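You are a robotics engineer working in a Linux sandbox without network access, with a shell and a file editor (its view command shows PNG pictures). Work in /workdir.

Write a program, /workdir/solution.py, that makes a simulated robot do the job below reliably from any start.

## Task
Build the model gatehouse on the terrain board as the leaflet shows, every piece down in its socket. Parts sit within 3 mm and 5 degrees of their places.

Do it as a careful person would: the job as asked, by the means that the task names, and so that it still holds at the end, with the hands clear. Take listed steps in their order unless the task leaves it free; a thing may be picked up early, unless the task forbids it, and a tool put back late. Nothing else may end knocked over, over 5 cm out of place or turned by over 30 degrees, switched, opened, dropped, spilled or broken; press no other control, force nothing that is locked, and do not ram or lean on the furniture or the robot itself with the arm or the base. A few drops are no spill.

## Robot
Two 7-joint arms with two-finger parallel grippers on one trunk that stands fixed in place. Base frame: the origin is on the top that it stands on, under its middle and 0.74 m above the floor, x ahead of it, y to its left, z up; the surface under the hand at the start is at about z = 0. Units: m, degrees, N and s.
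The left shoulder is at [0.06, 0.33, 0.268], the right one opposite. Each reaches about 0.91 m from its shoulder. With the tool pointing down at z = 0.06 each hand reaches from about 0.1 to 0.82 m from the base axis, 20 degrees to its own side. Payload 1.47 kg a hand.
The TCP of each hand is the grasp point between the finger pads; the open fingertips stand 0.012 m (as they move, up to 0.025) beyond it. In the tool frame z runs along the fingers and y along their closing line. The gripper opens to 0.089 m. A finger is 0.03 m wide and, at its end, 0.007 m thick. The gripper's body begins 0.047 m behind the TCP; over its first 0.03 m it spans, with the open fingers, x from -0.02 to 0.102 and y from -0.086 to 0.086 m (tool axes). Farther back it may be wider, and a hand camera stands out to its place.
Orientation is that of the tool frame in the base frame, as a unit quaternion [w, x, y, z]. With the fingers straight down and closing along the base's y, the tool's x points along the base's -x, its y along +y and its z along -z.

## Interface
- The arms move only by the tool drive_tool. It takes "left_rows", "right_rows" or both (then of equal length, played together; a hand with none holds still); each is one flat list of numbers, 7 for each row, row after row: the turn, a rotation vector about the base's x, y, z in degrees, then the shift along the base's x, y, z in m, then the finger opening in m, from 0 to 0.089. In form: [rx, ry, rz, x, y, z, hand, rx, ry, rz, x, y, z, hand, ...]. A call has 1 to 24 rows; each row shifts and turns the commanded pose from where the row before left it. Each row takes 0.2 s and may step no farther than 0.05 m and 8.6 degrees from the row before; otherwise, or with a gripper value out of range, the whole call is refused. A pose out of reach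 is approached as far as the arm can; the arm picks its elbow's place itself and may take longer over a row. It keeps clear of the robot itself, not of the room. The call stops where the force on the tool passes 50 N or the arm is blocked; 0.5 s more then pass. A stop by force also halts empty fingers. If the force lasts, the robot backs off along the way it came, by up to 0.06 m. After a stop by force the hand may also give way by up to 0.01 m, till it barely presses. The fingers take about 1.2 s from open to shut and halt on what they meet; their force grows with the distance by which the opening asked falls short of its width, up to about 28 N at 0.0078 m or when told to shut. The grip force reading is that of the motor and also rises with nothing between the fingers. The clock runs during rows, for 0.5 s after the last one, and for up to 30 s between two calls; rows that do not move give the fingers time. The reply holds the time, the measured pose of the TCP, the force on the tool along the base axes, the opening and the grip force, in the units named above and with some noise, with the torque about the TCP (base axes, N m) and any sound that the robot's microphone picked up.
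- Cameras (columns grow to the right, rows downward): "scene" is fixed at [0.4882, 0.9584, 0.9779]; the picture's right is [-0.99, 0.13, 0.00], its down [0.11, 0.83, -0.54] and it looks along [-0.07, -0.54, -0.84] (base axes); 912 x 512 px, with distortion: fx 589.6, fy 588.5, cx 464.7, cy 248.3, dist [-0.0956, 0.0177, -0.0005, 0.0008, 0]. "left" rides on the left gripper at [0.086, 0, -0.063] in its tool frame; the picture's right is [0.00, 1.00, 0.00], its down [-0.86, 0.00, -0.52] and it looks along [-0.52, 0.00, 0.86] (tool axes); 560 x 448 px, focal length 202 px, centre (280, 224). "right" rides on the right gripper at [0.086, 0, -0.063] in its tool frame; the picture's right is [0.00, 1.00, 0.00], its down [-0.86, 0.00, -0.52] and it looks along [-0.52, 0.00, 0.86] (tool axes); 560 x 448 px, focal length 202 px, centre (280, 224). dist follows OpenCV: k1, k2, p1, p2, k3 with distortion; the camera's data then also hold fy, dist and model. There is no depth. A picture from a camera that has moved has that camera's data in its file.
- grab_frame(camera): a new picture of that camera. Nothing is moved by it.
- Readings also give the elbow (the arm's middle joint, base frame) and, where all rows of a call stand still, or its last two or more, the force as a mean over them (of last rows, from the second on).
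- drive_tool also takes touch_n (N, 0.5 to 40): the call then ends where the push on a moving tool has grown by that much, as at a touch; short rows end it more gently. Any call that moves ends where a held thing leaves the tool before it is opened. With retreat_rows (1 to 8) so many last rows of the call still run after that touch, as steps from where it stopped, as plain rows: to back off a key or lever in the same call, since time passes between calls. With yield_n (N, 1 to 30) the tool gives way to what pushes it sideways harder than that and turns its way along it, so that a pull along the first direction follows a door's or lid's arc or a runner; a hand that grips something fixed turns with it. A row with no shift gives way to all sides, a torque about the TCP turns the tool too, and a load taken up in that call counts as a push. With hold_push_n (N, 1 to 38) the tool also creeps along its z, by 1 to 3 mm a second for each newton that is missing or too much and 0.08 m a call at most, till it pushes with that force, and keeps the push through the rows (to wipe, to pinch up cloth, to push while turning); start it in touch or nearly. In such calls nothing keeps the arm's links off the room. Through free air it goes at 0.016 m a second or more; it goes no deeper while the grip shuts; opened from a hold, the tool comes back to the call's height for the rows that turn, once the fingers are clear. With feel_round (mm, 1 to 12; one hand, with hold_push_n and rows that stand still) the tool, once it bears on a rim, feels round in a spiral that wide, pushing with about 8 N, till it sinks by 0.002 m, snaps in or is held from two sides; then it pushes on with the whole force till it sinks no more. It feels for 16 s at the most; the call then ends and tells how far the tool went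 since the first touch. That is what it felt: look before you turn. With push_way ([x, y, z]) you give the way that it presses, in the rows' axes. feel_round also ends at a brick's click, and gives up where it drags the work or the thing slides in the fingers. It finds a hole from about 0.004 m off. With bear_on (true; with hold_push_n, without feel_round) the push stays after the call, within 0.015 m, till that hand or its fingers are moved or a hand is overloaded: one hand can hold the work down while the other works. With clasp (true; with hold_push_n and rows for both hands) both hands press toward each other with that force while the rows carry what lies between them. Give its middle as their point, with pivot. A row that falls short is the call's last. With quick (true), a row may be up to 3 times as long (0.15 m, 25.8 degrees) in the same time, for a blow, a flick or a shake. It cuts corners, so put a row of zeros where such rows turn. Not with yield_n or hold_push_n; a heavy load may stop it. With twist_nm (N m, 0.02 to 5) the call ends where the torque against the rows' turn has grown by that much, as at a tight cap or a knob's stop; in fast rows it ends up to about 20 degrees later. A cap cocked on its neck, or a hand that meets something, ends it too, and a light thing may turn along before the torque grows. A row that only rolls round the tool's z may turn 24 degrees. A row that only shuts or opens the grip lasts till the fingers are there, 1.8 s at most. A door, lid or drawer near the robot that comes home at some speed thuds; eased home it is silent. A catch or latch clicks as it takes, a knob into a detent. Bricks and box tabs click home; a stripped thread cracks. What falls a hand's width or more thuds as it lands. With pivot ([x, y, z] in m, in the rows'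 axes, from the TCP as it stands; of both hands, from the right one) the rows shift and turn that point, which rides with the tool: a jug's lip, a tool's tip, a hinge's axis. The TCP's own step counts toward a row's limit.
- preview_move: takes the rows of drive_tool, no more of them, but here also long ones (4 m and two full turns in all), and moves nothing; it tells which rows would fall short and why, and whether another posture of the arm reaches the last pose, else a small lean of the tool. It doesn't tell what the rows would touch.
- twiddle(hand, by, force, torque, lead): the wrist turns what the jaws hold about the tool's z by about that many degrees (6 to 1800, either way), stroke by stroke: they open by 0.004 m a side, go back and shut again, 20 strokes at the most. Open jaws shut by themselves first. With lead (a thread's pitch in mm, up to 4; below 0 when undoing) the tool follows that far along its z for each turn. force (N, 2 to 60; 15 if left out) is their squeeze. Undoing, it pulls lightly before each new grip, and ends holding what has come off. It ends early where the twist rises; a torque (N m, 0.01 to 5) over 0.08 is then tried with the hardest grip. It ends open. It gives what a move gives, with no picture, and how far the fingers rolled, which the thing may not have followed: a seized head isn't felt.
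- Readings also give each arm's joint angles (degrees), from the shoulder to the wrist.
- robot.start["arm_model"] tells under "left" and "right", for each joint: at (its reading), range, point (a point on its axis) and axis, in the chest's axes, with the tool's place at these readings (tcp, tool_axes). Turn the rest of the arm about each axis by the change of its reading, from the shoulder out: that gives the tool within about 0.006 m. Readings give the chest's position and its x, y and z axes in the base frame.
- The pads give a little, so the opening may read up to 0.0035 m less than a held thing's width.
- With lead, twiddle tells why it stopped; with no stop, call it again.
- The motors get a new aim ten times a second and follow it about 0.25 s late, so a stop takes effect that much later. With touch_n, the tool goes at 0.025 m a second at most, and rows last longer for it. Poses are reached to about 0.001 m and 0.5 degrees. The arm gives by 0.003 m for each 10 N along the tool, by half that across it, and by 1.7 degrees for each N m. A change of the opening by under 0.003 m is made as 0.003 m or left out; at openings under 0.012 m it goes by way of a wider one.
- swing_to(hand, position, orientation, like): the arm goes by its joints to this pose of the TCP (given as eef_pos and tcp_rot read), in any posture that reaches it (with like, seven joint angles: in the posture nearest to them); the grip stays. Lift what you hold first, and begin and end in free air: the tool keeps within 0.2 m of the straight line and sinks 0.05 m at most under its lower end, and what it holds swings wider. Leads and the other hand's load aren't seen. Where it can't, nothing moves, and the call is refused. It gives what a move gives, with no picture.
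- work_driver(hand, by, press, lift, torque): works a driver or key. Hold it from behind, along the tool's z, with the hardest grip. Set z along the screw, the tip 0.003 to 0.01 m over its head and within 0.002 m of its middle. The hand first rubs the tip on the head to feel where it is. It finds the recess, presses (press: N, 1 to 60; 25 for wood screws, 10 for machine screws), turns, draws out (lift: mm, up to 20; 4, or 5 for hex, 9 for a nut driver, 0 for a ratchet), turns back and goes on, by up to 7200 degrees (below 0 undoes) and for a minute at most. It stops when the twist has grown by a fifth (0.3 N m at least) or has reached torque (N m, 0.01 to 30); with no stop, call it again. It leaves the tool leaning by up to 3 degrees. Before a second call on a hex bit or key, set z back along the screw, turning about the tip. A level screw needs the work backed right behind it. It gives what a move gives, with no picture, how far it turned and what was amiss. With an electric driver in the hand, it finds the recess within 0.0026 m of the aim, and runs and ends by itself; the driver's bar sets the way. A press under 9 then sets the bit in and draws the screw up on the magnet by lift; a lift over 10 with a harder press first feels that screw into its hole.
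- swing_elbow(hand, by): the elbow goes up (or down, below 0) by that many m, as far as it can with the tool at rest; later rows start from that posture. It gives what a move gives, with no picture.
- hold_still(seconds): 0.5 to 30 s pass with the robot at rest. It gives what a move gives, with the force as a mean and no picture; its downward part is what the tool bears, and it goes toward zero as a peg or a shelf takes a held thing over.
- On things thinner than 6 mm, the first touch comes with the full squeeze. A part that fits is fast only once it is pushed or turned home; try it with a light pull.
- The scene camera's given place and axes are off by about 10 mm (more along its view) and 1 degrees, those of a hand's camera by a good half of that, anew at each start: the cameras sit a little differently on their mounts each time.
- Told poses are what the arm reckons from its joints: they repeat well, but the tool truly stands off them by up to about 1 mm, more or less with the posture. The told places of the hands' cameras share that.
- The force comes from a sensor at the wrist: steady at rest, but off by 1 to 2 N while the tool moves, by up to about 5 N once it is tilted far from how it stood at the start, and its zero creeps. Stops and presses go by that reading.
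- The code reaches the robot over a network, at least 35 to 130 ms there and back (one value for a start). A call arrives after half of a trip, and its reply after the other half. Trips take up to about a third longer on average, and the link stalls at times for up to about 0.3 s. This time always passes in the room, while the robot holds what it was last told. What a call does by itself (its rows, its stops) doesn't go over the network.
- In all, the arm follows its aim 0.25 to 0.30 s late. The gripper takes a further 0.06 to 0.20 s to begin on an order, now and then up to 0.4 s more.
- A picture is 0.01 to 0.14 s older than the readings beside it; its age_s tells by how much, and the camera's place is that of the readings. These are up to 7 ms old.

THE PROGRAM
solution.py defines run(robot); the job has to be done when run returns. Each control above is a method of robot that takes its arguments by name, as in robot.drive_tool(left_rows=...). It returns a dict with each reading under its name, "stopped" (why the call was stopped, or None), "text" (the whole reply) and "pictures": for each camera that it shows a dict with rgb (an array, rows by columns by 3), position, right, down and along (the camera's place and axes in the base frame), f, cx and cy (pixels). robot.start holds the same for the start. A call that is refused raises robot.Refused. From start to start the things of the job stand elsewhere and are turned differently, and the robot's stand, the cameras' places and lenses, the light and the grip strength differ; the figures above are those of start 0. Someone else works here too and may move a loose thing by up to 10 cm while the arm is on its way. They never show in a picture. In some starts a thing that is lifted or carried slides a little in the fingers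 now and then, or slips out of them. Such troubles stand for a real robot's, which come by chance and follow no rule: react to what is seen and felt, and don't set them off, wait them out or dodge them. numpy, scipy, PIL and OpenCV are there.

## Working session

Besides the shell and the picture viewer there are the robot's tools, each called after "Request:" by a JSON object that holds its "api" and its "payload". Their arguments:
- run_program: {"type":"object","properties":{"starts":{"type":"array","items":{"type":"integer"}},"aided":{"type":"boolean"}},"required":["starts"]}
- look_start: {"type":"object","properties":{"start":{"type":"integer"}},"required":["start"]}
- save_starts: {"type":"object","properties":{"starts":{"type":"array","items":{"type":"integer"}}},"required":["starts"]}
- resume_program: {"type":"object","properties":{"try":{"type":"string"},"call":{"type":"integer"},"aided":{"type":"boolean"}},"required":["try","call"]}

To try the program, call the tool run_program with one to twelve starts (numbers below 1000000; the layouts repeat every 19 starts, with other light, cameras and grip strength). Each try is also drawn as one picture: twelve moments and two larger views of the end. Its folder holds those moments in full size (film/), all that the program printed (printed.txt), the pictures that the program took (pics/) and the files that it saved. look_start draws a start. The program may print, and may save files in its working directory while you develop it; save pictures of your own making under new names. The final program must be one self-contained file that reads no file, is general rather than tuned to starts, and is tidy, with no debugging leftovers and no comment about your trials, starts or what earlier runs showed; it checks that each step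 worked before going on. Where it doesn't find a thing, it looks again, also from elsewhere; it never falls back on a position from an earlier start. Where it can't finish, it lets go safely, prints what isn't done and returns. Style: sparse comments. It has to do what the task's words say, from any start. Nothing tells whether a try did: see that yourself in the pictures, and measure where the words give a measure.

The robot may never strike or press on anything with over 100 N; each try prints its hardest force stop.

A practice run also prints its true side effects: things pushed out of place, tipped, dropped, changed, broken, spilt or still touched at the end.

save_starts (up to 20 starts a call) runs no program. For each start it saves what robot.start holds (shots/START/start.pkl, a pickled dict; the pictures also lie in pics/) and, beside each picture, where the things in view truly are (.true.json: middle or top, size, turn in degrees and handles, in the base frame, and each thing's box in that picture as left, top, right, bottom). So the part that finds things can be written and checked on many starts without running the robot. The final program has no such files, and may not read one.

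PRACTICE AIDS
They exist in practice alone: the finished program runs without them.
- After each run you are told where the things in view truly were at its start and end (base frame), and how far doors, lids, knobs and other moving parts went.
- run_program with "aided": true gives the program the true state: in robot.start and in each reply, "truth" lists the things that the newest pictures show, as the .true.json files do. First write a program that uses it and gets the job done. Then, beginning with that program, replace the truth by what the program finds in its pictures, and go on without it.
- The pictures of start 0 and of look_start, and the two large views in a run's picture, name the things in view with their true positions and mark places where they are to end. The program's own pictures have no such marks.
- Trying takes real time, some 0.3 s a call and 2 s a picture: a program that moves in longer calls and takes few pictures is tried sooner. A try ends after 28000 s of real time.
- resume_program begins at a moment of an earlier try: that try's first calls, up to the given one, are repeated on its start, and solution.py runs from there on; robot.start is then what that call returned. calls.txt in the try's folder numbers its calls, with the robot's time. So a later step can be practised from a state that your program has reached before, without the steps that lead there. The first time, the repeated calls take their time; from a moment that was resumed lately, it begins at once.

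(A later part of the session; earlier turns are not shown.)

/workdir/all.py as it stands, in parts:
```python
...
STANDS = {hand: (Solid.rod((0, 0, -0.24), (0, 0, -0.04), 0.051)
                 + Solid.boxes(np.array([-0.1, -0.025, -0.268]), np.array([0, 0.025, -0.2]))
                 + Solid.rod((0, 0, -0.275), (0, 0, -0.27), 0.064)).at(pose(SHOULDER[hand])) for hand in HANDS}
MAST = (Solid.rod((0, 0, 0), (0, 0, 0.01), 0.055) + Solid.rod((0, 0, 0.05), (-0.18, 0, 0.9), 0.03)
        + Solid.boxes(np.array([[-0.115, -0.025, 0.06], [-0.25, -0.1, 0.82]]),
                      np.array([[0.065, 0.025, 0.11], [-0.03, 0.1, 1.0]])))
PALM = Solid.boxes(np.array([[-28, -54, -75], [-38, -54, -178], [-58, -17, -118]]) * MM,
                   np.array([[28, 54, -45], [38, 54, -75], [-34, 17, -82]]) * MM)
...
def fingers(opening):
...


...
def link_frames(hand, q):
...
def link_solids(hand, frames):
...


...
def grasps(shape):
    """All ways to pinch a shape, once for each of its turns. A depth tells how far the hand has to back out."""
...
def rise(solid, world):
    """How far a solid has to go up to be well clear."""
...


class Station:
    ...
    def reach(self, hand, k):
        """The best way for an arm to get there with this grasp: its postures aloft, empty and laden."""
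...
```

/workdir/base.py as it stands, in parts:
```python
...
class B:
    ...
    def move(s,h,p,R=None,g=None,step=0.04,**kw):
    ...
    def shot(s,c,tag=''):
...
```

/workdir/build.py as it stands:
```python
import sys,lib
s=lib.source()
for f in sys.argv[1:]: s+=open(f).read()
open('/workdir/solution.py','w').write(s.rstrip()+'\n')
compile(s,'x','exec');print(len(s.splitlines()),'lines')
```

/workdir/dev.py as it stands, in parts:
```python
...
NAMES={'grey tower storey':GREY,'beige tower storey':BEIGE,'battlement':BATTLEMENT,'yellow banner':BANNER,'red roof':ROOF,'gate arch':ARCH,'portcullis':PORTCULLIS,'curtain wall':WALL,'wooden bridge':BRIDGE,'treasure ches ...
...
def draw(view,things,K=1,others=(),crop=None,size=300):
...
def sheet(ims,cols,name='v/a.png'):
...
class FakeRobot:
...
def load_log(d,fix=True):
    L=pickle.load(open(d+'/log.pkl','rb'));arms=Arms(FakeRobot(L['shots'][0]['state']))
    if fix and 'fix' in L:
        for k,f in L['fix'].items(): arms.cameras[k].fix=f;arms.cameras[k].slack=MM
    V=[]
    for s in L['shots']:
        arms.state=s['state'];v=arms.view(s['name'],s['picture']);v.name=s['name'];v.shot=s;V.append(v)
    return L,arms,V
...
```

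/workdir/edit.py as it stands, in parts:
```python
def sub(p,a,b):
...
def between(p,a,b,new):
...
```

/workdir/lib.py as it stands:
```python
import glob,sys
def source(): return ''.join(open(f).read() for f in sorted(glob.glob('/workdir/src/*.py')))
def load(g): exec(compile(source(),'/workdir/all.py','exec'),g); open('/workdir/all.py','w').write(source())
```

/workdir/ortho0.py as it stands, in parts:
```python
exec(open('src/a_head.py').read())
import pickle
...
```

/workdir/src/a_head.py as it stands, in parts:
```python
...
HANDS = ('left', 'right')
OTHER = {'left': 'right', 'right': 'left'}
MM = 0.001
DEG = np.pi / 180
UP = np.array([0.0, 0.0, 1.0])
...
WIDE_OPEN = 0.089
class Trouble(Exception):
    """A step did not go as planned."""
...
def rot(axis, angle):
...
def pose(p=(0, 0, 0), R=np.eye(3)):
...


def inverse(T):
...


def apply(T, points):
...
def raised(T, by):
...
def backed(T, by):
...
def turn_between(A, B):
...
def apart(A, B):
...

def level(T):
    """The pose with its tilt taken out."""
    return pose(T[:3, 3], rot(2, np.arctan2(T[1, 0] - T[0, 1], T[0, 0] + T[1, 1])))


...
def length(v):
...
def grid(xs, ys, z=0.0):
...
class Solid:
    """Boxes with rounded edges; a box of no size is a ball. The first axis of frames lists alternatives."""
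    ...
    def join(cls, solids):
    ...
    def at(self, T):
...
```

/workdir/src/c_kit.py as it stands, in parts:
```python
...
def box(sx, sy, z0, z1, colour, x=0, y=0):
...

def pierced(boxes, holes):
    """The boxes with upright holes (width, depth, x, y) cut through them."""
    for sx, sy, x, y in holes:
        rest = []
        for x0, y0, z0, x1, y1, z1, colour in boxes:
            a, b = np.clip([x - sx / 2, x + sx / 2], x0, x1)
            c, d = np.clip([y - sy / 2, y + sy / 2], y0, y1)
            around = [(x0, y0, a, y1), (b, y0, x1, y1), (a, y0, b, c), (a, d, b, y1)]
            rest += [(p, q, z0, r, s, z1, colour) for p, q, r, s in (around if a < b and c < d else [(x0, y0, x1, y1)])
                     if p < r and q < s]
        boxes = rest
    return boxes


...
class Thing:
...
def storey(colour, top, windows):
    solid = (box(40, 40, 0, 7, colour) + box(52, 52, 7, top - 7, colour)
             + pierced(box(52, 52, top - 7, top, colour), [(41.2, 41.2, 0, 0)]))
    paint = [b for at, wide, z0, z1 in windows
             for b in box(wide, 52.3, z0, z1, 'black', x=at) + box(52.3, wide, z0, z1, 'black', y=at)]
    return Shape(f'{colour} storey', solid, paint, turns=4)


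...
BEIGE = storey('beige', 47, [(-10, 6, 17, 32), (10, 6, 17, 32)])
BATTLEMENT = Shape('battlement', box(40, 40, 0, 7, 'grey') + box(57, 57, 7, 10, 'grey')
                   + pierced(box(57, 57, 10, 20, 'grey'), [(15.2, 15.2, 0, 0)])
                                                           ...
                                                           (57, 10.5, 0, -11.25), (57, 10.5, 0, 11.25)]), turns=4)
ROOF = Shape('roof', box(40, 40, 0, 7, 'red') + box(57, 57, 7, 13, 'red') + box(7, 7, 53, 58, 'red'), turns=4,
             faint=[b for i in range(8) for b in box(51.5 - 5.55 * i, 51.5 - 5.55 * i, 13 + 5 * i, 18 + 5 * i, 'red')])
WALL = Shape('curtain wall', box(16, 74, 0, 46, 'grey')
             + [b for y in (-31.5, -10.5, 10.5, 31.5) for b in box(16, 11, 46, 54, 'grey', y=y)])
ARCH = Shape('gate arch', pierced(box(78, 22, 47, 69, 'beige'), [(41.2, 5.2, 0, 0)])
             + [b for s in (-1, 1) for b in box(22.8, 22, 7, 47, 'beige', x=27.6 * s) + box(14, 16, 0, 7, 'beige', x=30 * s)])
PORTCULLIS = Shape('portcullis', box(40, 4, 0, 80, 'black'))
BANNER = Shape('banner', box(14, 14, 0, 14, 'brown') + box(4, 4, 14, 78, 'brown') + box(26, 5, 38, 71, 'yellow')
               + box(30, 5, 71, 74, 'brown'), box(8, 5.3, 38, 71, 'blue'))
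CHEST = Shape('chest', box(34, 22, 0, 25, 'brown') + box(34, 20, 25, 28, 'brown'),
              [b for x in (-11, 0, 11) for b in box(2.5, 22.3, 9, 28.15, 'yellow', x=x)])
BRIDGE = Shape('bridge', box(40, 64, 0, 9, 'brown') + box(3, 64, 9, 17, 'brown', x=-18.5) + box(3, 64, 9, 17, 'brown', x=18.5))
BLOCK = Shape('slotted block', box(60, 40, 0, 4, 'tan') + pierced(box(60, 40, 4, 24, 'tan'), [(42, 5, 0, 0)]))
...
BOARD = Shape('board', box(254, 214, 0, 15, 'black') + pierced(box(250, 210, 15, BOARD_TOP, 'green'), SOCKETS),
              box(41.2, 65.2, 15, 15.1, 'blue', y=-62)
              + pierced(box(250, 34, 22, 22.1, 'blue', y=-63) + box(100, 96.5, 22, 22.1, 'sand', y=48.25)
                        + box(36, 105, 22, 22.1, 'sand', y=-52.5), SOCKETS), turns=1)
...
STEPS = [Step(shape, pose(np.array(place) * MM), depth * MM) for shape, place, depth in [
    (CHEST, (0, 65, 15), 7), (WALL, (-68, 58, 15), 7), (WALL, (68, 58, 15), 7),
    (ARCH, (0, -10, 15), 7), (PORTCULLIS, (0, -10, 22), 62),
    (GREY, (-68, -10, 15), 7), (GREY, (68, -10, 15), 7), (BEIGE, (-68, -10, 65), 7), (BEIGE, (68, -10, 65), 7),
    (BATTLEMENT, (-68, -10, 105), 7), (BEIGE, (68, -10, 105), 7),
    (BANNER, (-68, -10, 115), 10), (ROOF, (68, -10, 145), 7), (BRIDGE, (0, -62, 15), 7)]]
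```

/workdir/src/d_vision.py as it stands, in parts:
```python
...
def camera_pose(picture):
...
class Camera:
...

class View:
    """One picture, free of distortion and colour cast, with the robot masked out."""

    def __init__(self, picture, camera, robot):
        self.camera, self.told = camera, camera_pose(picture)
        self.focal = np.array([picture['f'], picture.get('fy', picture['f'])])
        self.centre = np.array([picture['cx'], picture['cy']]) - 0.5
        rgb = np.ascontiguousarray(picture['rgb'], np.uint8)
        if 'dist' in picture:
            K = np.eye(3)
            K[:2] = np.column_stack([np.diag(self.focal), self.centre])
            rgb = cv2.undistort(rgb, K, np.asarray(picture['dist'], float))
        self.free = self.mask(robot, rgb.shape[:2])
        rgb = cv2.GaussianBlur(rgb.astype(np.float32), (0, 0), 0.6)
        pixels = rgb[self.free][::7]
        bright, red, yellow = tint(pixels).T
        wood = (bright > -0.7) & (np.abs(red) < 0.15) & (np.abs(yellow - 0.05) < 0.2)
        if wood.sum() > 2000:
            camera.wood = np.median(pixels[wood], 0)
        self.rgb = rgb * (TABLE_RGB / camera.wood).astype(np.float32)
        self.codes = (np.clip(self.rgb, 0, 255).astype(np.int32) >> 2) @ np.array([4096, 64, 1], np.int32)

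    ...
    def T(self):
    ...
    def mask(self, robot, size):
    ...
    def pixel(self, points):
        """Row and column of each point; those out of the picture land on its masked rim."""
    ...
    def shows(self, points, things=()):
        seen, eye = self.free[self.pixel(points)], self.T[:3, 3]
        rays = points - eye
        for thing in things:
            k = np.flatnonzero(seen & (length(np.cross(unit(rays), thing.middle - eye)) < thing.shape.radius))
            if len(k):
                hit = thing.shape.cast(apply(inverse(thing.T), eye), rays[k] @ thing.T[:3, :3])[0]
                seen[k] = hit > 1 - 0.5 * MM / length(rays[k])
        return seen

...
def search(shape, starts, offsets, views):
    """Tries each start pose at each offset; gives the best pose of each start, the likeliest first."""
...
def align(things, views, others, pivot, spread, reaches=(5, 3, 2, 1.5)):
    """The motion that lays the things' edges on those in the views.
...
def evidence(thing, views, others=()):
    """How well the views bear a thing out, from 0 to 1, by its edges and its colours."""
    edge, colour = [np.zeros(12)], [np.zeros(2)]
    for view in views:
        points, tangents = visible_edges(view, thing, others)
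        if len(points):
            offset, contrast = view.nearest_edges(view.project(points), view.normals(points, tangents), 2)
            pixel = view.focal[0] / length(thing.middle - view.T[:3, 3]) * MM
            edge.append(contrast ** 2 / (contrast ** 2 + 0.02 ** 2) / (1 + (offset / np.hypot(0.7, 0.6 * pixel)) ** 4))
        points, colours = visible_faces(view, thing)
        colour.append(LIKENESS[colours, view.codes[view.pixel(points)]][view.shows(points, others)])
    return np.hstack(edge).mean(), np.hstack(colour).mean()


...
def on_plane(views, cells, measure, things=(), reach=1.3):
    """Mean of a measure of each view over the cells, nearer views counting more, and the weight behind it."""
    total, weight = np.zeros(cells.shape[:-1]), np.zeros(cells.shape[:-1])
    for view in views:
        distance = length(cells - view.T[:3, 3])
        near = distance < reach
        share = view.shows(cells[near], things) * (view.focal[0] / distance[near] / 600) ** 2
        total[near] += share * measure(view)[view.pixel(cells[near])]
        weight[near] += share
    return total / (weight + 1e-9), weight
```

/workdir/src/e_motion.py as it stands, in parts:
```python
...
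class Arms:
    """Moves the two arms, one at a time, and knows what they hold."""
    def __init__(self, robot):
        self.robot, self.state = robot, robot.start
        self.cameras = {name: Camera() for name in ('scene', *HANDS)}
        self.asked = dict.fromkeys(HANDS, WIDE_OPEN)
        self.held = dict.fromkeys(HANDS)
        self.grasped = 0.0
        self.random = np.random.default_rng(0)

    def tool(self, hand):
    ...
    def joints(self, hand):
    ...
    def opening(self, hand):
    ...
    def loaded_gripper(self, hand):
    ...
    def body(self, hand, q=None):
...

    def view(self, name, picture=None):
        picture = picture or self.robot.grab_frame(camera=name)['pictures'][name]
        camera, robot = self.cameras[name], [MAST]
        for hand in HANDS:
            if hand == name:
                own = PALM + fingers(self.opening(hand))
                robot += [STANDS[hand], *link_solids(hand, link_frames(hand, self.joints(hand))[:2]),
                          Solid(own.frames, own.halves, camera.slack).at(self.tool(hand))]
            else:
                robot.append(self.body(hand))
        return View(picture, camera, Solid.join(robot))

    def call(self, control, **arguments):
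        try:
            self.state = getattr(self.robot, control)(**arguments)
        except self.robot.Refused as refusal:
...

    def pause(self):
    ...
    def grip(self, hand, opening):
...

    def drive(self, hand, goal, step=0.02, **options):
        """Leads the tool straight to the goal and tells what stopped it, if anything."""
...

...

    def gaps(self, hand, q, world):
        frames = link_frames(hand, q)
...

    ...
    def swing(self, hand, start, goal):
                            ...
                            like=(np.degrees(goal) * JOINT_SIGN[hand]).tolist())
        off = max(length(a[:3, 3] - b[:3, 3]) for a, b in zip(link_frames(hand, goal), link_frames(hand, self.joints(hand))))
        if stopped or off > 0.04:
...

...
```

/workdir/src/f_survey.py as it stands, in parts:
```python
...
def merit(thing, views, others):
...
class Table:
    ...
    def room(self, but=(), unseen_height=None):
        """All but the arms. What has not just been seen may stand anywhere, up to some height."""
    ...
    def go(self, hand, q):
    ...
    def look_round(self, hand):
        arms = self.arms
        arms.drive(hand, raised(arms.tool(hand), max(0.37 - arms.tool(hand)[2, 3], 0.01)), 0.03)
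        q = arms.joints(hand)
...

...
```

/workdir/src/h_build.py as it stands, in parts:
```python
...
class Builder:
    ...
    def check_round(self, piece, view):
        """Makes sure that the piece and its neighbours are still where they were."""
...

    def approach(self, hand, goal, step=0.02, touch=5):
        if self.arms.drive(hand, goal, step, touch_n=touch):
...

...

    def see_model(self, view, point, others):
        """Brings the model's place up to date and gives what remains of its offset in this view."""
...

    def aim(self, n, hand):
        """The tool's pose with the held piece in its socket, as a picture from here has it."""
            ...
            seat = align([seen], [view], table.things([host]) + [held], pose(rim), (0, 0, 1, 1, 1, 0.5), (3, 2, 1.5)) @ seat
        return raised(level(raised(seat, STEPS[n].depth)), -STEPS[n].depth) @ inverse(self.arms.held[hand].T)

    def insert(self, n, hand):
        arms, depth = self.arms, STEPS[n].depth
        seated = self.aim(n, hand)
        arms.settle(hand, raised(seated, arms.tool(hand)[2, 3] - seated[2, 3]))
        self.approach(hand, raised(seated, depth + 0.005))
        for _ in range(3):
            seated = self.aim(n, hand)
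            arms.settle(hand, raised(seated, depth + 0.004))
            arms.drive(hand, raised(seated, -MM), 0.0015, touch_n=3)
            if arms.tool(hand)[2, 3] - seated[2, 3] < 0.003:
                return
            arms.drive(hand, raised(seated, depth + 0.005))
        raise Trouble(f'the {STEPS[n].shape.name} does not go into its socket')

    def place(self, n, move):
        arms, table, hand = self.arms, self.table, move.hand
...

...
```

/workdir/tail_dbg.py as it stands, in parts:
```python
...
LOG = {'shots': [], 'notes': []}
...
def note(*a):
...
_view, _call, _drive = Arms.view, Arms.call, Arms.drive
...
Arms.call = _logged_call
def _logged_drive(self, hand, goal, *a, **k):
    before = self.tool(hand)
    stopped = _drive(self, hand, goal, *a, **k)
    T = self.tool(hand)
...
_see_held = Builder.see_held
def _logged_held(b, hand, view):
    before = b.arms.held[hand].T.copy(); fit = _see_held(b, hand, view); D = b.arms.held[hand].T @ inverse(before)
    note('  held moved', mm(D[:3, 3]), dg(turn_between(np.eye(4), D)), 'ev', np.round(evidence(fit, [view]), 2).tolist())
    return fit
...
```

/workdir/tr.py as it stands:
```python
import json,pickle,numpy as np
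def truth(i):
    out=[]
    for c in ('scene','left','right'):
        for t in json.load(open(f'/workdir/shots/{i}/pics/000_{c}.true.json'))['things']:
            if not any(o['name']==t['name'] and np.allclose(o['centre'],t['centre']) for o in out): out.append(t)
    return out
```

```bash
cd /workdir && sed -n '/^stock/,$p' runs/009_start4/notes.txt | cut -c1-170; sed -n 150,175p runs/009_start4/calls.txt | cut -c1-200
```

```text
stock 15 unknown [([0.63, -0.33], [0.12, 0.11]), ([0.72, -0.19], [0.15, 0.12])]
STEP 0 chest t=179 right cost 1.0 at [0.48, -0.07, 0.01] grasp [0.0, 0.0, 38.7] z [0.0, 0.0, -1.0] final True
  picture 30 right
  sees bridge True [0.3, -0.4, -0.0] 0.7 0.49
  sees chest True [-0.8, -0.4, 0.0] -1.1 0.75
  drive [-0.9, -0.8, -80.2] miss [-0.2, -0.7, -0.2] [0.0, -0.2, 0.1] F [-0.5, 0.2, 0.2] w 40.5 
  picture 31 right
  sees chest True [0.4, 0.2, 0.0] 1.0 0.63
  drive [0.9, 1.1, -0.3] miss [-0.3, 0.4, -0.1] [-0.1, 0.2, -0.4] F [-0.5, 0.4, -0.3] w 40.5 
  drive [0.3, -0.4, 0.1] miss [0.9, -0.2, 0.0] [-0.1, 0.2, 0.2] F [-0.4, 0.3, -0.2] w 40.5 
  drive [-0.9, 0.2, -0.0] miss [-0.6, 0.1, -0.3] [0.0, -0.3, 0.2] F [-0.4, 0.5, -0.1] w 40.5 
  drive [0.6, -0.1, -22.2] miss [0.9, -0.2, 0.4] [0.5, 0.0, -0.4] F [-0.5, 0.3, 0.2] w 40.5 
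  drive [0.0, 0.0, 110.0] miss [-0.6, 0.4, -0.1] [0.0, 0.0, 0.0] F [-0.3, 0.3, -0.2] w 22.0 
  picture 32 right
  held moved [-0.4, -0.1, 0.5] [0.0, -0.3, -0.0] ev [0.66, 0.89]
  model moved [0.3, 0.1, 0.0] 0.1 rest [-0.0, 0.0, 0.1] [-0.2, -0.0, -0.0] ev 0.85
  drive [0.4, 0.4, 0.0] miss [0.5, -0.2, -0.4] [-0.3, 0.2, -0.4] F [-0.1, -0.2, -0.2] w 22.0 
  drive [-0.5, 0.2, 0.4] miss [-0.3, 0.2, 0.5] [0.3, 0.0, 0.2] F [-0.2, 0.1, -0.4] w 22.0 
  drive [0.3, -0.2, -0.5] miss [-0.3, -0.5, 0.5] [-0.2, -0.1, 0.1] F [-0.2, 0.3, 0.0] w 22.0 
  drive [0.3, 0.5, -87.9] miss [0.4, 0.3, -0.6] [0.3, 0.0, 0.2] F [-0.5, 0.5, -0.1] w 22.0 
  picture 33 right
  held moved [-0.8, 0.1, 1.1] [0.0, -0.7, -0.1] ev [0.75, 0.85]
  model moved [0.2, 0.3, 0.0] -0.1 rest [0.0, 0.0, 0.1] [-0.1, 0.1, -0.0] ev 0.87
  drive [-0.2, 0.9, 0.8] miss [-0.3, 0.1, 0.0] [-0.5, 0.1, -0.3] F [-0.6, 0.3, -0.3] w 22.0 
  drive [0.3, -0.1, -0.0] miss [0.3, 0.3, -0.2] [0.2, -0.2, 0.3] F [-0.4, 0.3, 0.0] w 22.0 
  drive [-0.3, -0.3, 0.2] miss [-0.2, 0.5, -0.1] [-0.0, 0.2, -0.3] F [-0.5, 0.1, -0.2] w 22.0 
  drive [0.2, -0.5, -11.9] miss [0.2, -1.0, -0.4] [0.1, -0.1, 0.2] F [-0.6, 0.3, 0.0] w 22.0 
  drive [-0.1, -0.4, 22.5] miss [-0.8, 0.1, 0.6] [0.0, 0.0, 0.0] F [-0.5, 0.2, 0.0] w 30.0 
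  drive [0.8, -0.1, 59.4] miss [0.5, -0.3, -0.7] [0.0, 0.0, 0.0] F [-0.5, -0.3, -0.2] w 30.0 
  picture 34 right
  model moved [-0.1, -0.2, 0.0] 0.1 rest [-0.0, -0.0, -0.4] [-0.2, 0.1, 0.0] ev 0.85
  verified 0.6936323217662418
STEP 1 curtain wall t=243 left cost 1.0 at [0.49, 0.25, 0.03] grasp [0.0, 0.0, 42.6] z [0.0, 0.0, -1.0] final True
  picture 35 left
  sees curtain wall True [0.1, 0.1, 0.0] 0.1 0.89
  drive [-0.2, -0.2, -49.9] miss [-0.4, -0.3, 0.3] [-0.3, -0.3, 0.0] F [-0.3, 0.3, 0.3] w 34.4 
  picture 36 left
  sees curtain wall True [0.3, -0.5, 0.0] -0.0 0.85
  drive [0.7, -0.1, -0.6] miss [0.2, 0.2, -0.5] [0.2, -0.1, -0.0] F [-0.3, -0.1, 0.0] w 34.4 
  drive [-0.2, -0.2, 0.5] miss [-0.4, 0.1, 0.6] [0.1, 0.2, 0.0] F [-0.1, -0.1, 0.1] w 34.4 
  drive [0.4, -0.1, -0.6] miss [0.9, -0.5, -0.8] [0.1, 0.2, 0.0] F [0.1, -0.1, 0.0] w 34.4 
  drive [-0.9, 0.5, -43.7] miss [-1.5, -0.4, 0.3] [-0.3, -0.3, 0.0] F [-0.2, 0.2, 0.0] w 34.4 
  drive [0.0, 0.0, 110.0] miss [0.0, -0.1, -0.4] [-0.0, -0.0, 0.1] F [-0.2, 0.1, -0.2] w 16.0 
  picture 37 left
  held moved [-0.1, 0.1, -0.7] [0.1, -1.2, 0.0] ev [0.74, 0.86]
  model moved [-0.2, 0.2, 0.0] -0.1 rest [0.0, 0.0, -0.4] [-0.2, 0.2, -0.0] ev 0.84
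  drive [-0.2, 0.6, 0.0] miss [-0.4, 0.4, -0.1] [-0.0, -0.0, 0.3] F [-0.2, 0.0, -0.2] w 16.0 
  drive [0.4, -0.4, 0.1] miss [-0.1, -0.4, 0.6] [-0.0, 0.1, 0.3] F [-0.2, -0.1, -0.2] w 16.0 
  drive [0.1, 0.4, -0.6] miss [-0.0, 0.5, -0.6] [-0.0, -0.0, -0.2] F [-0.1, 0.1, -0.1] w 16.0 
  drive [0.0, -0.5, -88.2] miss [-0.1, 0.1, 0.6] [-0.0, -0.0, -0.2] F [0.2, 0.5, -0.1] w 16.0 
  picture 38 left
  held moved [-0.3, -0.2, 0.9] [-0.0, 0.4, -0.0] ev [0.76, 0.77]
  model moved [0.2, -0.2, 0.0] -0.0 rest [0.0, 0.0, 0.1] [-0.1, 0.1, 0.0] ev 0.79
  drive [0.7, -0.3, -0.3] miss [0.8, -0.3, 0.1] [0.3, 0.2, 0.4] F [0.0, 0.1, -0.3] w 16.0 
  drive [-0.8, 0.3, -0.1] miss [-0.4, 0.5, -0.1] [-0.3, -0.0, -0.2] F [-0.3, 0.0, -0.2] w 16.0 
  drive [0.4, -0.5, 0.1] miss [-0.1, -0.6, 0.1] [0.3, 0.2, -0.2] F [-0.2, 0.2, -0.1] w 16.0 
  drive [0.1, 0.6, -12.1] miss [-0.3, 0.4, 0.9] [-0.0, -0.3, -0.2] F [-0.2, 0.2, 1.5] w 16.0 
  drive [-0.8, 0.1, 44.5] miss [-0.3, -0.3, 0.1] [0.0, -0.1, 0.0] F [-0.2, 0.0, -0.4] w 23.9 
  drive [0.3, 0.3, 39.9] miss [-0.4, -0.1, 0.8] [0.0, -0.1, 0.0] F [-0.2, -0.3, 0.2] w 23.9 
  picture 39 left
  model moved [-0.0, 0.4, 0.0] 0.0 rest [0.0, 0.0, 0.2] [-0.1, 0.2, -0.0] ev 0.88
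  verified 0.8117450254946554
STEP 2 curtain wall t=296 left cost 1.1 at [0.29, 0.45, 0.03] grasp [0.0, 0.0, 42.6] z [0.0, 0.0, -1.0] final True
  picture 40 left
  sees curtain wall True [0.3, -0.1, 0.0] -0.4 0.85
  drive [0.6, -0.3, -50.4] miss [0.3, -0.2, -0.7] [0.0, 0.1, 0.1] F [0.1, -0.1, 0.4] w 34.0 
  picture 41 left
  sees curtain wall True [0.4, -0.1, 0.0] 0.3 0.83
  drive [-0.0, 0.1, 0.4] miss [0.0, -0.1, -0.4] [0.0, 0.1, -0.2] F [-0.2, 0.2, 0.0] w 34.0 
  drive [-0.0, 0.1, 0.4] miss [0.0, 0.1, 0.5] [-0.4, -0.2, 0.2] F [-0.2, 0.2, 0.0] w 34.0 
  drive [-0.0, -0.1, -0.5] miss [0.0, 0.0, -0.6] [0.4, 0.1, -0.0] F [-0.3, 0.0, 0.0] w 34.0 
  drive [-0.0, -0.0, -43.9] miss [-0.1, 0.1, 0.1] [-0.1, -0.1, -0.1] F [-0.2, -0.2, 0.2] w 34.0 
  drive [0.0, 0.0, 110.0] miss [-0.6, 0.0, 0.9] [0.0, 0.0, 0.0] F [-0.2, 0.0, -0.2] w 16.0 
  picture 42 left
  held moved [1.2, 0.1, -0.4] [0.0, 0.2, 0.0] ev [0.79, 0.8]
  model moved [-0.3, -0.4, 0.0] -0.1 rest [0.0, -0.0, -0.0] [0.1, 0.2, 0.0] ev 0.84
  drive [-1.5, -0.5, 0.0] miss [-0.0, -0.3, 0.1] [0.1, 0.2, 0.3] F [0.0, 0.1, -0.4] w 16.0 
  drive [0.0, 0.3, -0.1] miss [-0.2, -0.2, 1.1] [-0.4, 0.0, 0.3] F [-0.1, -0.2, -0.4] w 16.0 
  drive [0.2, 0.2, -1.1] miss [0.3, 0.3, -0.9] [0.1, 0.1, -0.3] F [0.0, 0.2, -0.5] w 16.0 
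  drive [-0.3, -0.3, -87.2] miss [-0.4, -0.3, 0.3] [-0.1, -0.3, 0.3] F [-0.1, 0.1, -0.2] w 16.0 
  picture 43 left
  held moved [0.7, -0.1, -0.7] [0.0, 0.2, -0.0] ev [0.81, 0.82]
  model moved [0.1, 0.1, 0.0] -0.0 rest [0.0, 0.0, 0.2] [-0.0, 0.4, -0.0] ev 0.8
  drive [-0.1, 0.2, -1.6] miss [0.5, -0.2, 0.0] [0.3, 0.1, -0.3] F [0.0, -0.1, -0.5] w 16.0 
  drive [-0.5, 0.2, -0.0] miss [0.1, 0.2, 0.3] [-0.3, -0.1, 0.3] F [-0.4, 0.3, -0.4] w 16.0 
  drive [-0.1, -0.2, -0.3] miss [-0.0, 0.1, 0.3] [0.3, 0.1, -0.3] F [-0.1, 0.2, -0.3] w 16.0 
  drive [0.0, -0.1, -12.3] miss [0.2, 0.0, 9.3] [0.3, 0.2, -0.3] F [0.1, 0.3, 0.2] w 16.0 stopped in row 4 (left hand): the force 
  drive [-0.2, -0.0, 3.7] miss [-0.3, -0.1, -0.1] [-0.2, -0.1, 0.3] F [0.1, 0.2, -0.3] w 16.0 
  picture 44 left
  held moved [-0.1, 0.2, 0.2] [-0.0, -0.1, 0.0] ev [0.81, 0.83]
  model moved [0.1, -0.2, 0.0] 0.1 rest [0.0, 0.0, 0.1] [-0.1, 0.5, 0.0] ev 0.77
  drive [0.4, 0.0, -0.6] miss [-0.4, -0.0, 0.6] [-0.2, 0.0, 0.2] F [0.2, 0.2, -0.4] w 16.0 
  drive [0.4, 0.0, -0.6] miss [-0.7, 0.1, -0.8] [-0.3, 0.0, -0.4] F [0.0, 0.0, -0.2] w 16.0 
  drive [0.7, -0.1, 0.8] miss [1.2, -0.1, 0.2] [0.5, -0.2, -0.4] F [-0.2, 0.2, -0.3] w 16.0 
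  drive [-1.2, 0.1, -12.2] miss [1.3, -0.3, 8.9] [0.4, -0.2, 0.2] F [1.3, 0.4, 0.3] w 16.0 stopped in row 6 (left hand): the force 
  drive [-1.3, 0.3, 4.1] miss [-1.1, 0.2, -0.9] [-0.3, 0.0, 0.1] F [-0.1, 0.1, -0.6] w 16.0 
  picture 45 left
  held moved [0.1, 0.0, -0.2] [0.0, -0.0, 0.0] ev [0.79, 0.81]
  model moved [-0.0, -0.0, 0.0] -0.1 rest [-0.0, -0.0, 0.1] [-0.1, 0.4, -0.0] ev 0.79
  drive [0.8, -0.2, -0.3] miss [0.4, 0.3, 0.4] [0.3, 0.3, -0.3] F [-0.1, -0.2, -0.5] w 16.0 
  drive [-0.4, -0.3, -0.4] miss [-0.8, 0.2, 0.2] [-0.2, 0.1, 0.3] F [0.0, 0.0, -0.5] w 16.0 
  drive [0.8, -0.2, -0.2] miss [0.6, -0.6, -0.1] [-0.1, -0.4, -0.4] F [0.0, -0.1, -0.3] w 16.0 
  drive [-0.6, 0.6, -11.9] miss [1.6, -0.3, 9.0] [0.2, 0.1, 0.3] F [0.6, 0.2, 0.1] w 16.0 stopped in row 5 (left hand): the force 
  drive [-1.6, 0.3, 4.0] miss [-1.9, 0.1, -0.2] [0.2, 0.1, -0.3] F [0.0, 0.2, -0.4] w 16.0 
150 243.2 s grab_frame
151 247.1 s drive_tool
152 249.5 s swing_to
153 251.8 s swing_to
154 254.2 s swing_to
155 255.7 s swing_to
156 257.2 s swing_to
157 258.9 s swing_to
158 260.0 s hold_still
159 260.1 s grab_frame
160 262.6 s drive_tool
161 265.2 s drive_tool
162 266.3 s hold_still
163 266.4 s grab_frame
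164 267.4 s drive_tool
165 268.2 s drive_tool
166 269.1 s drive_tool
167 271.9 s drive_tool
168 273.4 s drive_tool
169 274.8 s drive_tool
170 277.1 s swing_to
171 278.2 s hold_still
172 278.3 s grab_frame
173 279.3 s drive_tool
174 280.1 s drive_tool
175 280.9 s drive_tool
```

```bash
cd /workdir && cat > tail_arm.py <<'E'

import pickle
def run(robot):
    arms = Arms(robot); h='left'; out=[]
    def mv(tag, row, n=1, **k):
        a = arms.tool(h); arms.call('drive_tool', left_rows=[*row, WIDE_OPEN]*n, **k); b = arms.tool(h)
        arms.pause(); c = arms.tool(h)
        out.append((tag, np.array(row)*n, a, b, c))
    for i in range(4): mv('zero', [0]*6)
    for i in range(10): mv('z', [0,0,0,0,0,-.002*(1 if i<5 else -1)])
    for i in range(8): mv('ztouch', [0,0,0,0,0,-.0015*(1 if i%4<2 else -1)], 4, touch_n=3)
    for i in range(10): mv('x', [0,0,0,.0003*(1 if i<5 else -1),0,0])
    for i in range(6): mv('xtiny', [0,0,0,.00002,0,0])
    for i in range(8): mv('rz', [0,0,.2*(1 if i<4 else -1),0,0,0])
    for i in range(6): mv('big', [0,0,0,0,.02*(1 if i%2 else -1),0],2)
    T0=out[0][2]; cum=np.zeros(6)
    for tag,row,a,b,c in out:
        cum+=row
        print(tag, np.round((b[:3,3]-T0[:3,3]-cum[3:])*1000,1), np.round((c[:3,3]-b[:3,3])*1000,1) if length(c[:3,3]-b[:3,3])>.00015 else '', np.round(np.degrees(turn_between(T0,c))-cum[:3],1) if tag in('rz','big') else '')
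E
python3 build.py tail_arm.py; cat >> dev.py <<'E'
SHAPES={s.name:s for s in NAMES.values()}
def world_of(shot):
    w=shot['world'];return Thing(BOARD,w['board']),[Thing(SHAPES[n],T) for n,T in w['loose']],{k:Thing(STEPS[k].shape,T) for k,T in w['placed'].items()}
def tool_of(shot):
    a=Arms(FakeRobot(shot['state']));return a.tool(shot['name'])
def held_of(shot):
    h=shot['held'][shot['name']];return h and Thing(SHAPES[h[0]],tool_of(shot)@h[1])
def one_view(L,k):
    s=L['shots'][k];arms=Arms(FakeRobot(s['state']));arms.cameras[s['name']].fix=s['fix'];arms.cameras[s['name']].slack=MM
    v=arms.view(s['name'],s['picture']);v.shot=s;return v
E
cat > t20.py <<'E'
from dev import *
L=pickle.load(open('runs/009_start4/log.pkl','rb'));out=[]
for k in (33,38,44,45):
    v=one_view(L,k);b,lo,pl=world_of(v.shot);h=held_of(v.shot)
    im=draw(v,[h,b],3,pl.values());out.append(im[150*3:330*3,280*3-140:280*3+140])
for k in (32,33,37,38,42,43,44,45):
    s=L['shots'][k];h=held_of(s);t=min(s['truth'],key=lambda t:length(t['centre']-h.middle));print(k,t['name'],np.round((t['centre']-h.middle)@tool_of(s)[:3,:3]*1000,1),t['tilt'])
sheet(out,4)
E
python3 t20.py
```

```text
1482 lines
32 treasure chest [-0.9 -0.8  0.4] 0
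33 treasure chest [ 0.  -0.3 -0.1] 0
37 curtain wall [-1.1 -0.4  0.3] 0
38 curtain wall [-0.7 -0.   0.8] 1
42 curtain wall [-0.1  0.6 -0. ] 0
43 curtain wall [-1.4 -0.3  0.5] 0
44 curtain wall [-2.6 -0.1  1.3] 1
45 curtain wall [-2.  -0.1  0.6] 1
```

Request:
{"api": "run_program", "payload": {"starts": [4], "aided": true}}

```text
start 4: the program ran to its end; ended at 107 s after 104 calls; force stops 0; side effects: none; picture: runs/010_start4/film.png
truly, at the start (base frame, m): grey tower storey middle [0.513, 0.578, 0.029], turned -2.0 degrees; grey tower storey middle [0.529, 0.035, 0.029], turned -26.0 degrees; beige tower storey middle [0.374, 0.537, 0.024], turned 67.0 degrees; beige tower storey middle [0.13, 0.073, 0.024], turned -125.0 degrees; beige tower storey middle [0.362, 0.033, 0.024], turned -2.0 degrees; battlement middle [0.14, 0.453, 0.015], turned -80.0 degrees; yellow banner middle [0.493, 0.494, 0.039], turned 31.0 degrees; red roof middle [0.577, -0.062, 0.029], turned 3.0 degrees; gate arch middle [0.475, 0.41, 0.035], turned -42.0 degrees; portcullis middle [0.284, 0.559, 0.044], turned -90.0 degrees; curtain wall middle [0.286, 0.452, 0.027], turned 71.0 degrees; curtain wall middle [0.485, 0.253, 0.027], turned 9.0 degrees; wooden bridge middle [0.427, -0.231, 0.009], turned -107.0 degrees; treasure chest middle [0.485, -0.07, 0.014], turned 9.0 degrees; slotted block middle [0.285, 0.559, 0.012], turned -90.0 degrees; gatehouse leaflet middle [0.679, 0.256, 0.133], turned -89.0 degrees
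truly, at the end (base frame, m): grey tower storey middle [0.513, 0.578, 0.029], turned -2.0 degrees; grey tower storey middle [0.529, 0.035, 0.029], turned -26.0 degrees; beige tower storey middle [0.374, 0.537, 0.024], turned 67.0 degrees; beige tower storey middle [0.13, 0.073, 0.024], turned -125.0 degrees; beige tower storey middle [0.362, 0.033, 0.024], turned -2.0 degrees; battlement middle [0.14, 0.453, 0.015], turned -80.0 degrees; yellow banner middle [0.493, 0.494, 0.039], turned 31.0 degrees; red roof middle [0.577, -0.062, 0.029], turned 3.0 degrees; gate arch middle [0.475, 0.41, 0.035], turned -42.0 degrees; portcullis middle [0.284, 0.559, 0.044], turned -90.0 degrees; curtain wall middle [0.286, 0.452, 0.027], turned 71.0 degrees; curtain wall middle [0.485, 0.253, 0.027], turned 9.0 degrees; wooden bridge middle [0.427, -0.231, 0.009], turned -107.0 degrees; treasure chest middle [0.485, -0.07, 0.014], turned 9.0 degrees; slotted block middle [0.285, 0.559, 0.012], turned -90.0 degrees; gatehouse leaflet middle [0.679, 0.256, 0.133], turned -89.0 degrees
zero [-0.1  0.   0. ]  
zero [-0.1  0.   0. ]  
zero [-0.1  0.   0. ]  
zero [-0.1  0.   0. ]  
z [ 0.1  0.3 -0.1]  
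z [-0.2  0.4 -0.2]  
z [-0.1  0.2 -0.4] [0.  0.1 0.3] 
z [-0.2  0.2 -0.3] [0.  0.1 0.2] 
z [-0.2  0.3 -0.4]  
z [ 0.1  0.1 -0.4]  
z [0.  0.3 0.1] [ 0.  -0.1 -0.2] 
z [-0.1  0.3 -0. ] [ 0.  -0.1 -0.2] 
z [-0.3  0.2 -0.4]  
z [-0.3  0.3 -0.2]  
ztouch [-0.1  0.4 -0.1] [0.  0.  0.3] 
ztouch [-0.3  0.3  0.2]  
ztouch [-0.4  0.4  0.1] [-0.1 -0.1 -0.3] 
ztouch [-0.3  0.1 -0.4]  
ztouch [-0.3  0.6 -0.1] [0.  0.1 0.3] 
ztouch [-0.1  0.6 -0.5]  
ztouch [-0.4  0.5 -0.1] [ 0.  -0.1 -0.2] 
ztouch [-0.9  0.1 -0.6]  
x [-0.1  0.6  0.2]  
x [-0.4  0.6  0.3]  
x [-0.7  0.6  0.3]  
x [-1.   0.6  0.3]  
x [0.2 0.1 0.5]  
x [0.5 0.2 0.5]  
x [-0.3 -0.4  0.3]  
x [ 0.  -0.4  0.3]  
x [0.  0.6 0.3]  
x [0.3 0.5 0.3]  
xtiny [0.3 0.5 0.3]  
xtiny [0.3 0.5 0.3]  
xtiny [0.2 0.5 0.3]  
xtiny [0.2 0.5 0.3]  
xtiny [0.2 0.5 0.3]  
xtiny [0.2 0.5 0.3]  
rz [0.2 0.5 0.3]  [ 0.   0.  -0.2]
rz [-0.8  0.4  0.2]  [0.  0.  0.1]
rz [-0.8  0.4  0.1]  [ 0.   0.  -0.1]
rz [-0.8  0.4  0.1]  [ 0.   0.  -0.3]
rz [-0.8  0.4  0.1]  [ 0.   0.  -0.1]
rz [-0.8  0.4  0.1]  [0.  0.  0.1]
rz [-0.8  0.4  0.1]  [0.  0.  0.3]
rz [-0.8  0.4  0. ]  [ 0.  0. -0.]
big [-0.5 -0.1 -0.3] [0.2 0.4 0.4] [ 0.  0. -0.]
big [-0.8  0.5 -0.2] [ 0.  -0.5  0.1] [ 0.  0. -0.]
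big [-0.7  0.2 -0.7] [0.1 0.4 0.1] [ 0.  0. -0.]
big [-0.4  0.6 -0.3] [-0.3 -0.5  0.1] [ 0.  0. -0.]
big [-0.2  0.5 -0.1]  [ 0.  0. -0.]
big [-0.6  0.4 -0.3] [ 0.  -0.4  0. ] [ 0.  0. -0.]
```

View /workdir/v/a.png

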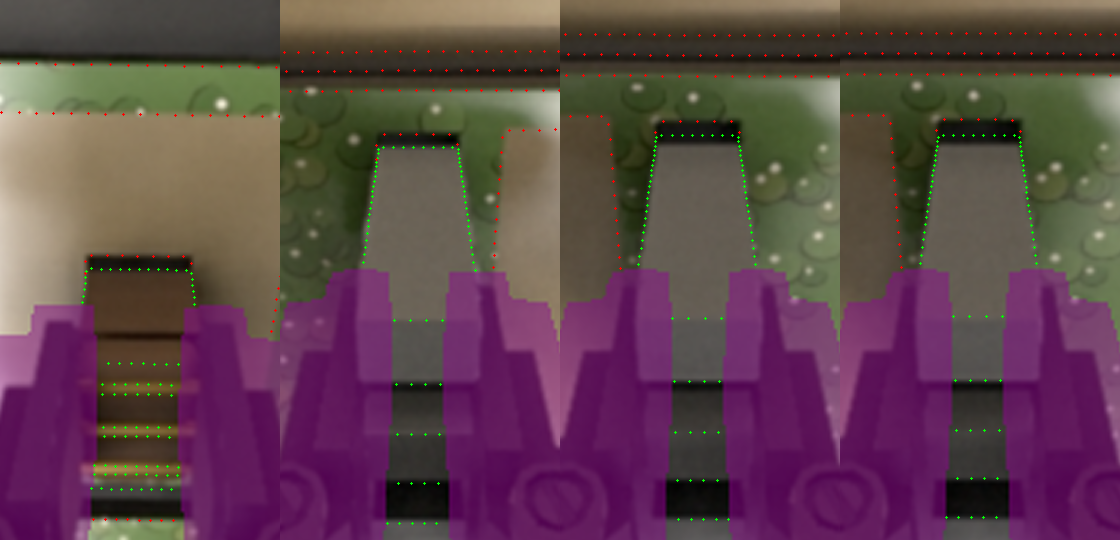

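```bash
cd /workdir && python3 - <<'E'
from edit import *
M='src/e_motion.py';V='src/d_vision.py';B='src/h_build.py';K='src/c_kit.py'
between(M,'    def drive(','    def gaps(','''    def drive(self, hand, *goals, step=0.02, **options):
        """Leads the tool straight from goal to goal and tells what stopped it, if anything."""
        start = self.aimed[hand]
        if np.greater(apart(start, self.tool(hand)), (2 * MM, 1.5 * DEG)).any():
            start = self.tool(hand)
        rows = []
        for here, goal in zip((start, *goals), goals):
            turn, shift = np.degrees(turn_between(here, goal)), goal[:3, 3] - here[:3, 3]
            count = int(max(min(length(shift) / step, 19), length(shift) / 0.045, length(turn) / 5)) + 1
            rows += [*map(float, turn / count), *map(float, shift / count), self.asked[hand]] * count
        stopped = self.call('drive_tool', **{hand + '_rows': rows}, **options)
        self.aimed[hand] = self.tool(hand) if stopped else between(goals[-1], self.tool(hand), 0.3)
        return stopped

''')
sub(M,"        self.grasped = 0.0\n","        self.grasped = 0.0\n        self.aimed = {hand: self.tool(hand) for hand in HANDS}\n")
sub(M,"        off = max(length(a[:3, 3]","        self.aimed[hand] = between(tools[-1], self.tool(hand), 0.3)\n        off = max(length(a[:3, 3]")
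sub('src/a_head.py','def level(T):','''def between(A, B, share):
    return pose(A[:3, 3] + share * (B - A)[:3, 3], Rotation.from_rotvec(share * turn_between(A, B)).as_matrix() @ A[:3, :3])


def level(T):''')
sub('src/f_survey.py',"0.01)), 0.03)","0.01)), step=0.03)")
between(M,'    def view(','    def call(','''    def view(self, hand, picture=None):
        picture = picture or self.robot.grab_frame(camera=hand)['pictures'][hand]
        camera, own = self.cameras[hand], PALM + fingers(self.opening(hand))
        robot = Solid.join([MAST, self.body(OTHER[hand]), STANDS[hand], *link_solids(hand, link_frames(hand, self.joints(hand))[:2])])
        return View(picture, camera, self.tool(hand), Solid(own.frames, own.halves, camera.slack), robot)

''')
sub(M,"{name: Camera() for name in ('scene', *HANDS)}","{hand: Camera() for hand in HANDS}")
between(V,'class View:','        rgb = cv2.GaussianBlur(rgb.astype','''class View:
    """One picture of a hand's camera, free of colour cast, with the robot masked out."""

    def __init__(self, picture, camera, tool, own, robot):
        self.camera, self.told, self.tool = camera, camera_pose(picture), tool
        self.focal, self.centre = picture['f'], np.array([picture['cx'], picture['cy']]) - 0.5
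        rgb = picture['rgb']
        self.fingerless = self.mask(robot, rgb.shape[:2])
        self.free = self.fingerless & self.mask(own.at(tool), rgb.shape[:2])
''')
sub(V,'''        seen, eye = self.free[self.pixel(points)], self.T[:3, 3]
''','''        pixel, eye = self.pixel(points), self.T[:3, 3]
        before_fingers = (apply(inverse(self.tool), points)[..., [0, 2]] > (0.016, -0.038)).all(-1)
        seen = np.where(before_fingers, self.fingerless[pixel], self.free[pixel])
''')
sub(V,"view.focal[0] / length(thing","view.focal / length(thing")
sub(V,"(view.focal[0] / distance","(view.focal / distance")
sub(K,'def pierced(','''def foot(sx, sy, top, colour, x=0, chamfer=1.2):
    return box(sx - 2 * chamfer, sy - 2 * chamfer, 0, chamfer, colour, x) + box(sx, sy, chamfer, top, colour, x)


def pierced(''')
s=open('/workdir/'+K).read()
for a,b in [("box(40, 40, 0, 7, colour)","foot(40, 40, 7, colour)"),("box(40, 40, 0, 7, 'grey')","foot(40, 40, 7, 'grey')"),("box(40, 40, 0, 7, 'red')","foot(40, 40, 7, 'red')"),
 ("box(16, 74, 0, 46, 'grey')","foot(16, 74, 46, 'grey')"),("box(14, 16, 0, 7, 'beige', x=30 * s)","foot(14, 16, 7, 'beige', x=30 * s)"),("box(14, 14, 0, 14, 'brown')","foot(14, 14, 14, 'brown')"),
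 ("box(34, 22, 0, 25, 'brown')","foot(34, 22, 25, 'brown', chamfer=2)"),("box(40, 64, 0, 9, 'brown')","foot(40, 64, 9, 'brown')")]:
    assert a in s;s=s.replace(a,b)
open('/workdir/'+K,'w').write(s)
between(B,'    def approach(','    def see_model(','''    def approach(self, hand, *goals, step=0.02, touch=5):
        if self.arms.drive(hand, *goals, step=step, touch_n=touch):
            raise Trouble('the hand met something')

    def withdraw(self, hand, depth=0.0):
        arms = self.arms
        away = backed(arms.tool(hand), depth)
        arms.drive(hand, away, raised(away, rise(arms.loaded_gripper(hand).at(away), self.table.room())))

    def take(self, move):
        arms, table, hand, source = self.arms, self.table, move.hand, move.source
        piece, (grasp, width, depth, *_) = source.piece, (a[move.take] for a in source.grasps)
        arms.grip(hand, WIDE_OPEN)
        table.go(hand, source.reach(hand, move.take).empty)
        self.check_round(piece, table.picture(hand))
        self.approach(hand, backed(piece.T @ grasp, depth + 0.01))
        self.check_round(piece, table.picture(hand))
        arms.grip(hand, source.openings[move.take])
        self.approach(hand, backed(piece.T @ grasp, depth), piece.T @ grasp, step=0.004, touch=4)
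        arms.grip(hand, 0)
        if abs(arms.opening(hand) - width) > 0.0035:
            arms.grip(hand, source.openings[move.take])
            raise Trouble(f'the fingers did not close on the {piece.shape.name} as they should')
        table.loose.remove(piece)
        miss = inverse(arms.tool(hand)) @ piece.T @ grasp
        miss = pose(miss[:3, 3] * [1, 0, 1], rot(1, turn_between(np.eye(4), miss)[1]))
        arms.held[hand], arms.grasped = Thing(piece.shape, miss @ inverse(source.grasps.tools[move.leave])), width
        self.withdraw(hand)

    def see_held(self, hand, view):
        """Where the view shows the held piece. It can have slid down, or turned, between the pads."""
        held, tool = self.arms.held[hand], view.tool
        pads = pose(apply(tool, 0.012 * UP), np.column_stack([np.cross(tool[:3, 1], UP), tool[:3, 1], UP]))
        slides = grid(np.arange(-6, 6.1, 1.5) * MM, np.arange(-15, 6.1, 1.5) * MM).reshape(-1, 3) @ pads[:3, [0, 2, 1]].T
        starts = pads @ pose(R=rot(1, np.arange(-21, 22, 3) * DEG)) @ inverse(pads) @ tool @ held.T
        kept, slid = Thing(held.shape, tool @ held.T), Thing(held.shape, search(held.shape, starts, slides, [view])[0][1])
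        kept.T = align([kept], [view], (), pads, (0.3, 0.7, 0.5, 0.3, 1, 1.5), (3, 2, 1.5)) @ kept.T
        slid.T = align([slid], [view], (), pads, (0.3, 2, 0.5, 1, 1, 1.5), (3, 2, 1.5)) @ slid.T
        if merit(slid, [view], ()) < merit(kept, [view], ()) + 0.06:
            return kept
        held.T = inverse(tool) @ slid.T
        return slid

''')
sub(B,"@ inverse(self.arms.held[hand].T)","@ inverse(held.T) @ view.tool")
between(B,'    def insert(','    def place(','''    def insert(self, n, hand):
        arms, depth = self.arms, STEPS[n].depth
        seated = self.aim(n, hand)
        self.approach(hand, raised(seated, arms.tool(hand)[2, 3] - seated[2, 3]), raised(seated, depth + 0.005))
        for along, across in ((0, 0), (0, 0), (1.4, 0), (-1.4, 0), (0, 1.2), (0, -1.2), (2.6, 0), (-2.6, 0)):
            seated = self.aim(n, hand)
            seated = pose((along * np.cross(seated[:3, 1], UP) + across * seated[:3, 1]) * MM) @ seated
            arms.drive(hand, raised(seated, depth + 0.003), raised(seated, -MM), step=0.0015, touch_n=3)
            if arms.tool(hand)[2, 3] - seated[2, 3] < 0.003:
                return
            arms.drive(hand, raised(arms.tool(hand), seated[2, 3] + depth + 0.005 - arms.tool(hand)[2, 3]))
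        raise Trouble(f'the {STEPS[n].shape.name} does not go into its socket')

''')
sub('tail_dbg.py','''def _logged_drive(self, hand, goal, *a, **k):
    before = self.tool(hand)
    stopped = _drive(self, hand, goal, *a, **k)''','''def _logged_drive(self, hand, *a, **k):
    before = self.tool(hand); goal = a[-1]
    stopped = _drive(self, hand, *a, **k)''')
sub('tail_dbg.py',"D = b.arms.held[hand].T @ inverse(before)\n    note('  held moved',","D = inverse(view.tool) @ fit.T @ inverse(before)\n    note('  held', 'kept' if np.allclose(before, b.arms.held[hand].T) else 'SLID',")
sub('tail_dbg.py',"    before = b.arms.held[hand].T.copy(); fit = _see_held(b, hand, view);","    before = b.arms.held[hand].T.copy(); fit = _see_held(b, hand, view); LOG['shots'][view.number]['held_fit'] = fit.T;")
sub('dev.py',"for k,f in L['fix'].items(): arms","for k,f in [(k,L['fix'][k]) for k in HANDS]: arms")
E
python3 build.py tail_dbg.py; cat > t20.py <<'E'
from dev import *
L=pickle.load(open('runs/009_start4/log.pkl','rb'));out=[]
for k,ref in ((33,32),(38,37),(43,42),(45,42)):
    v=one_view(L,k);b,lo,pl=world_of(v.shot)
    B=Builder.__new__(Builder);B.arms=Arms(FakeRobot(v.shot['state']));n,T=L['shots'][ref]['held'][v.shot['name']];B.arms.held[v.shot['name']]=Thing(SHAPES[n],T)
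    h=B.see_held(v.shot['name'],v);t=min(v.shot['truth'],key=lambda t:length(t['centre']-h.middle));print(k,np.round((t['centre']-h.middle)@v.tool[:3,:3]*1000,1),evidence(h,[v]))
    im=draw(v,[h,b],3,pl.values());out.append(im[150*3:330*3,280*3-140:280*3+140])
sheet(out,4)
E
python3 t20.py
```

```text
1563 lines
33 [-0.5 -0.5 -0. ] (np.float64(0.7474362826036692), np.float64(0.836986801524957))
38 [-1.1 -0.   0.3] (np.float64(0.8545658700873631), np.float64(0.7978763968005018))
43 [-0.2 -0.1  0. ] (np.float64(0.8340447055409915), np.float64(0.8514602378010749))
45 [-0.2 -0.1 -0.3] (np.float64(0.8321908199855207), np.float64(0.8426948541154464))
```

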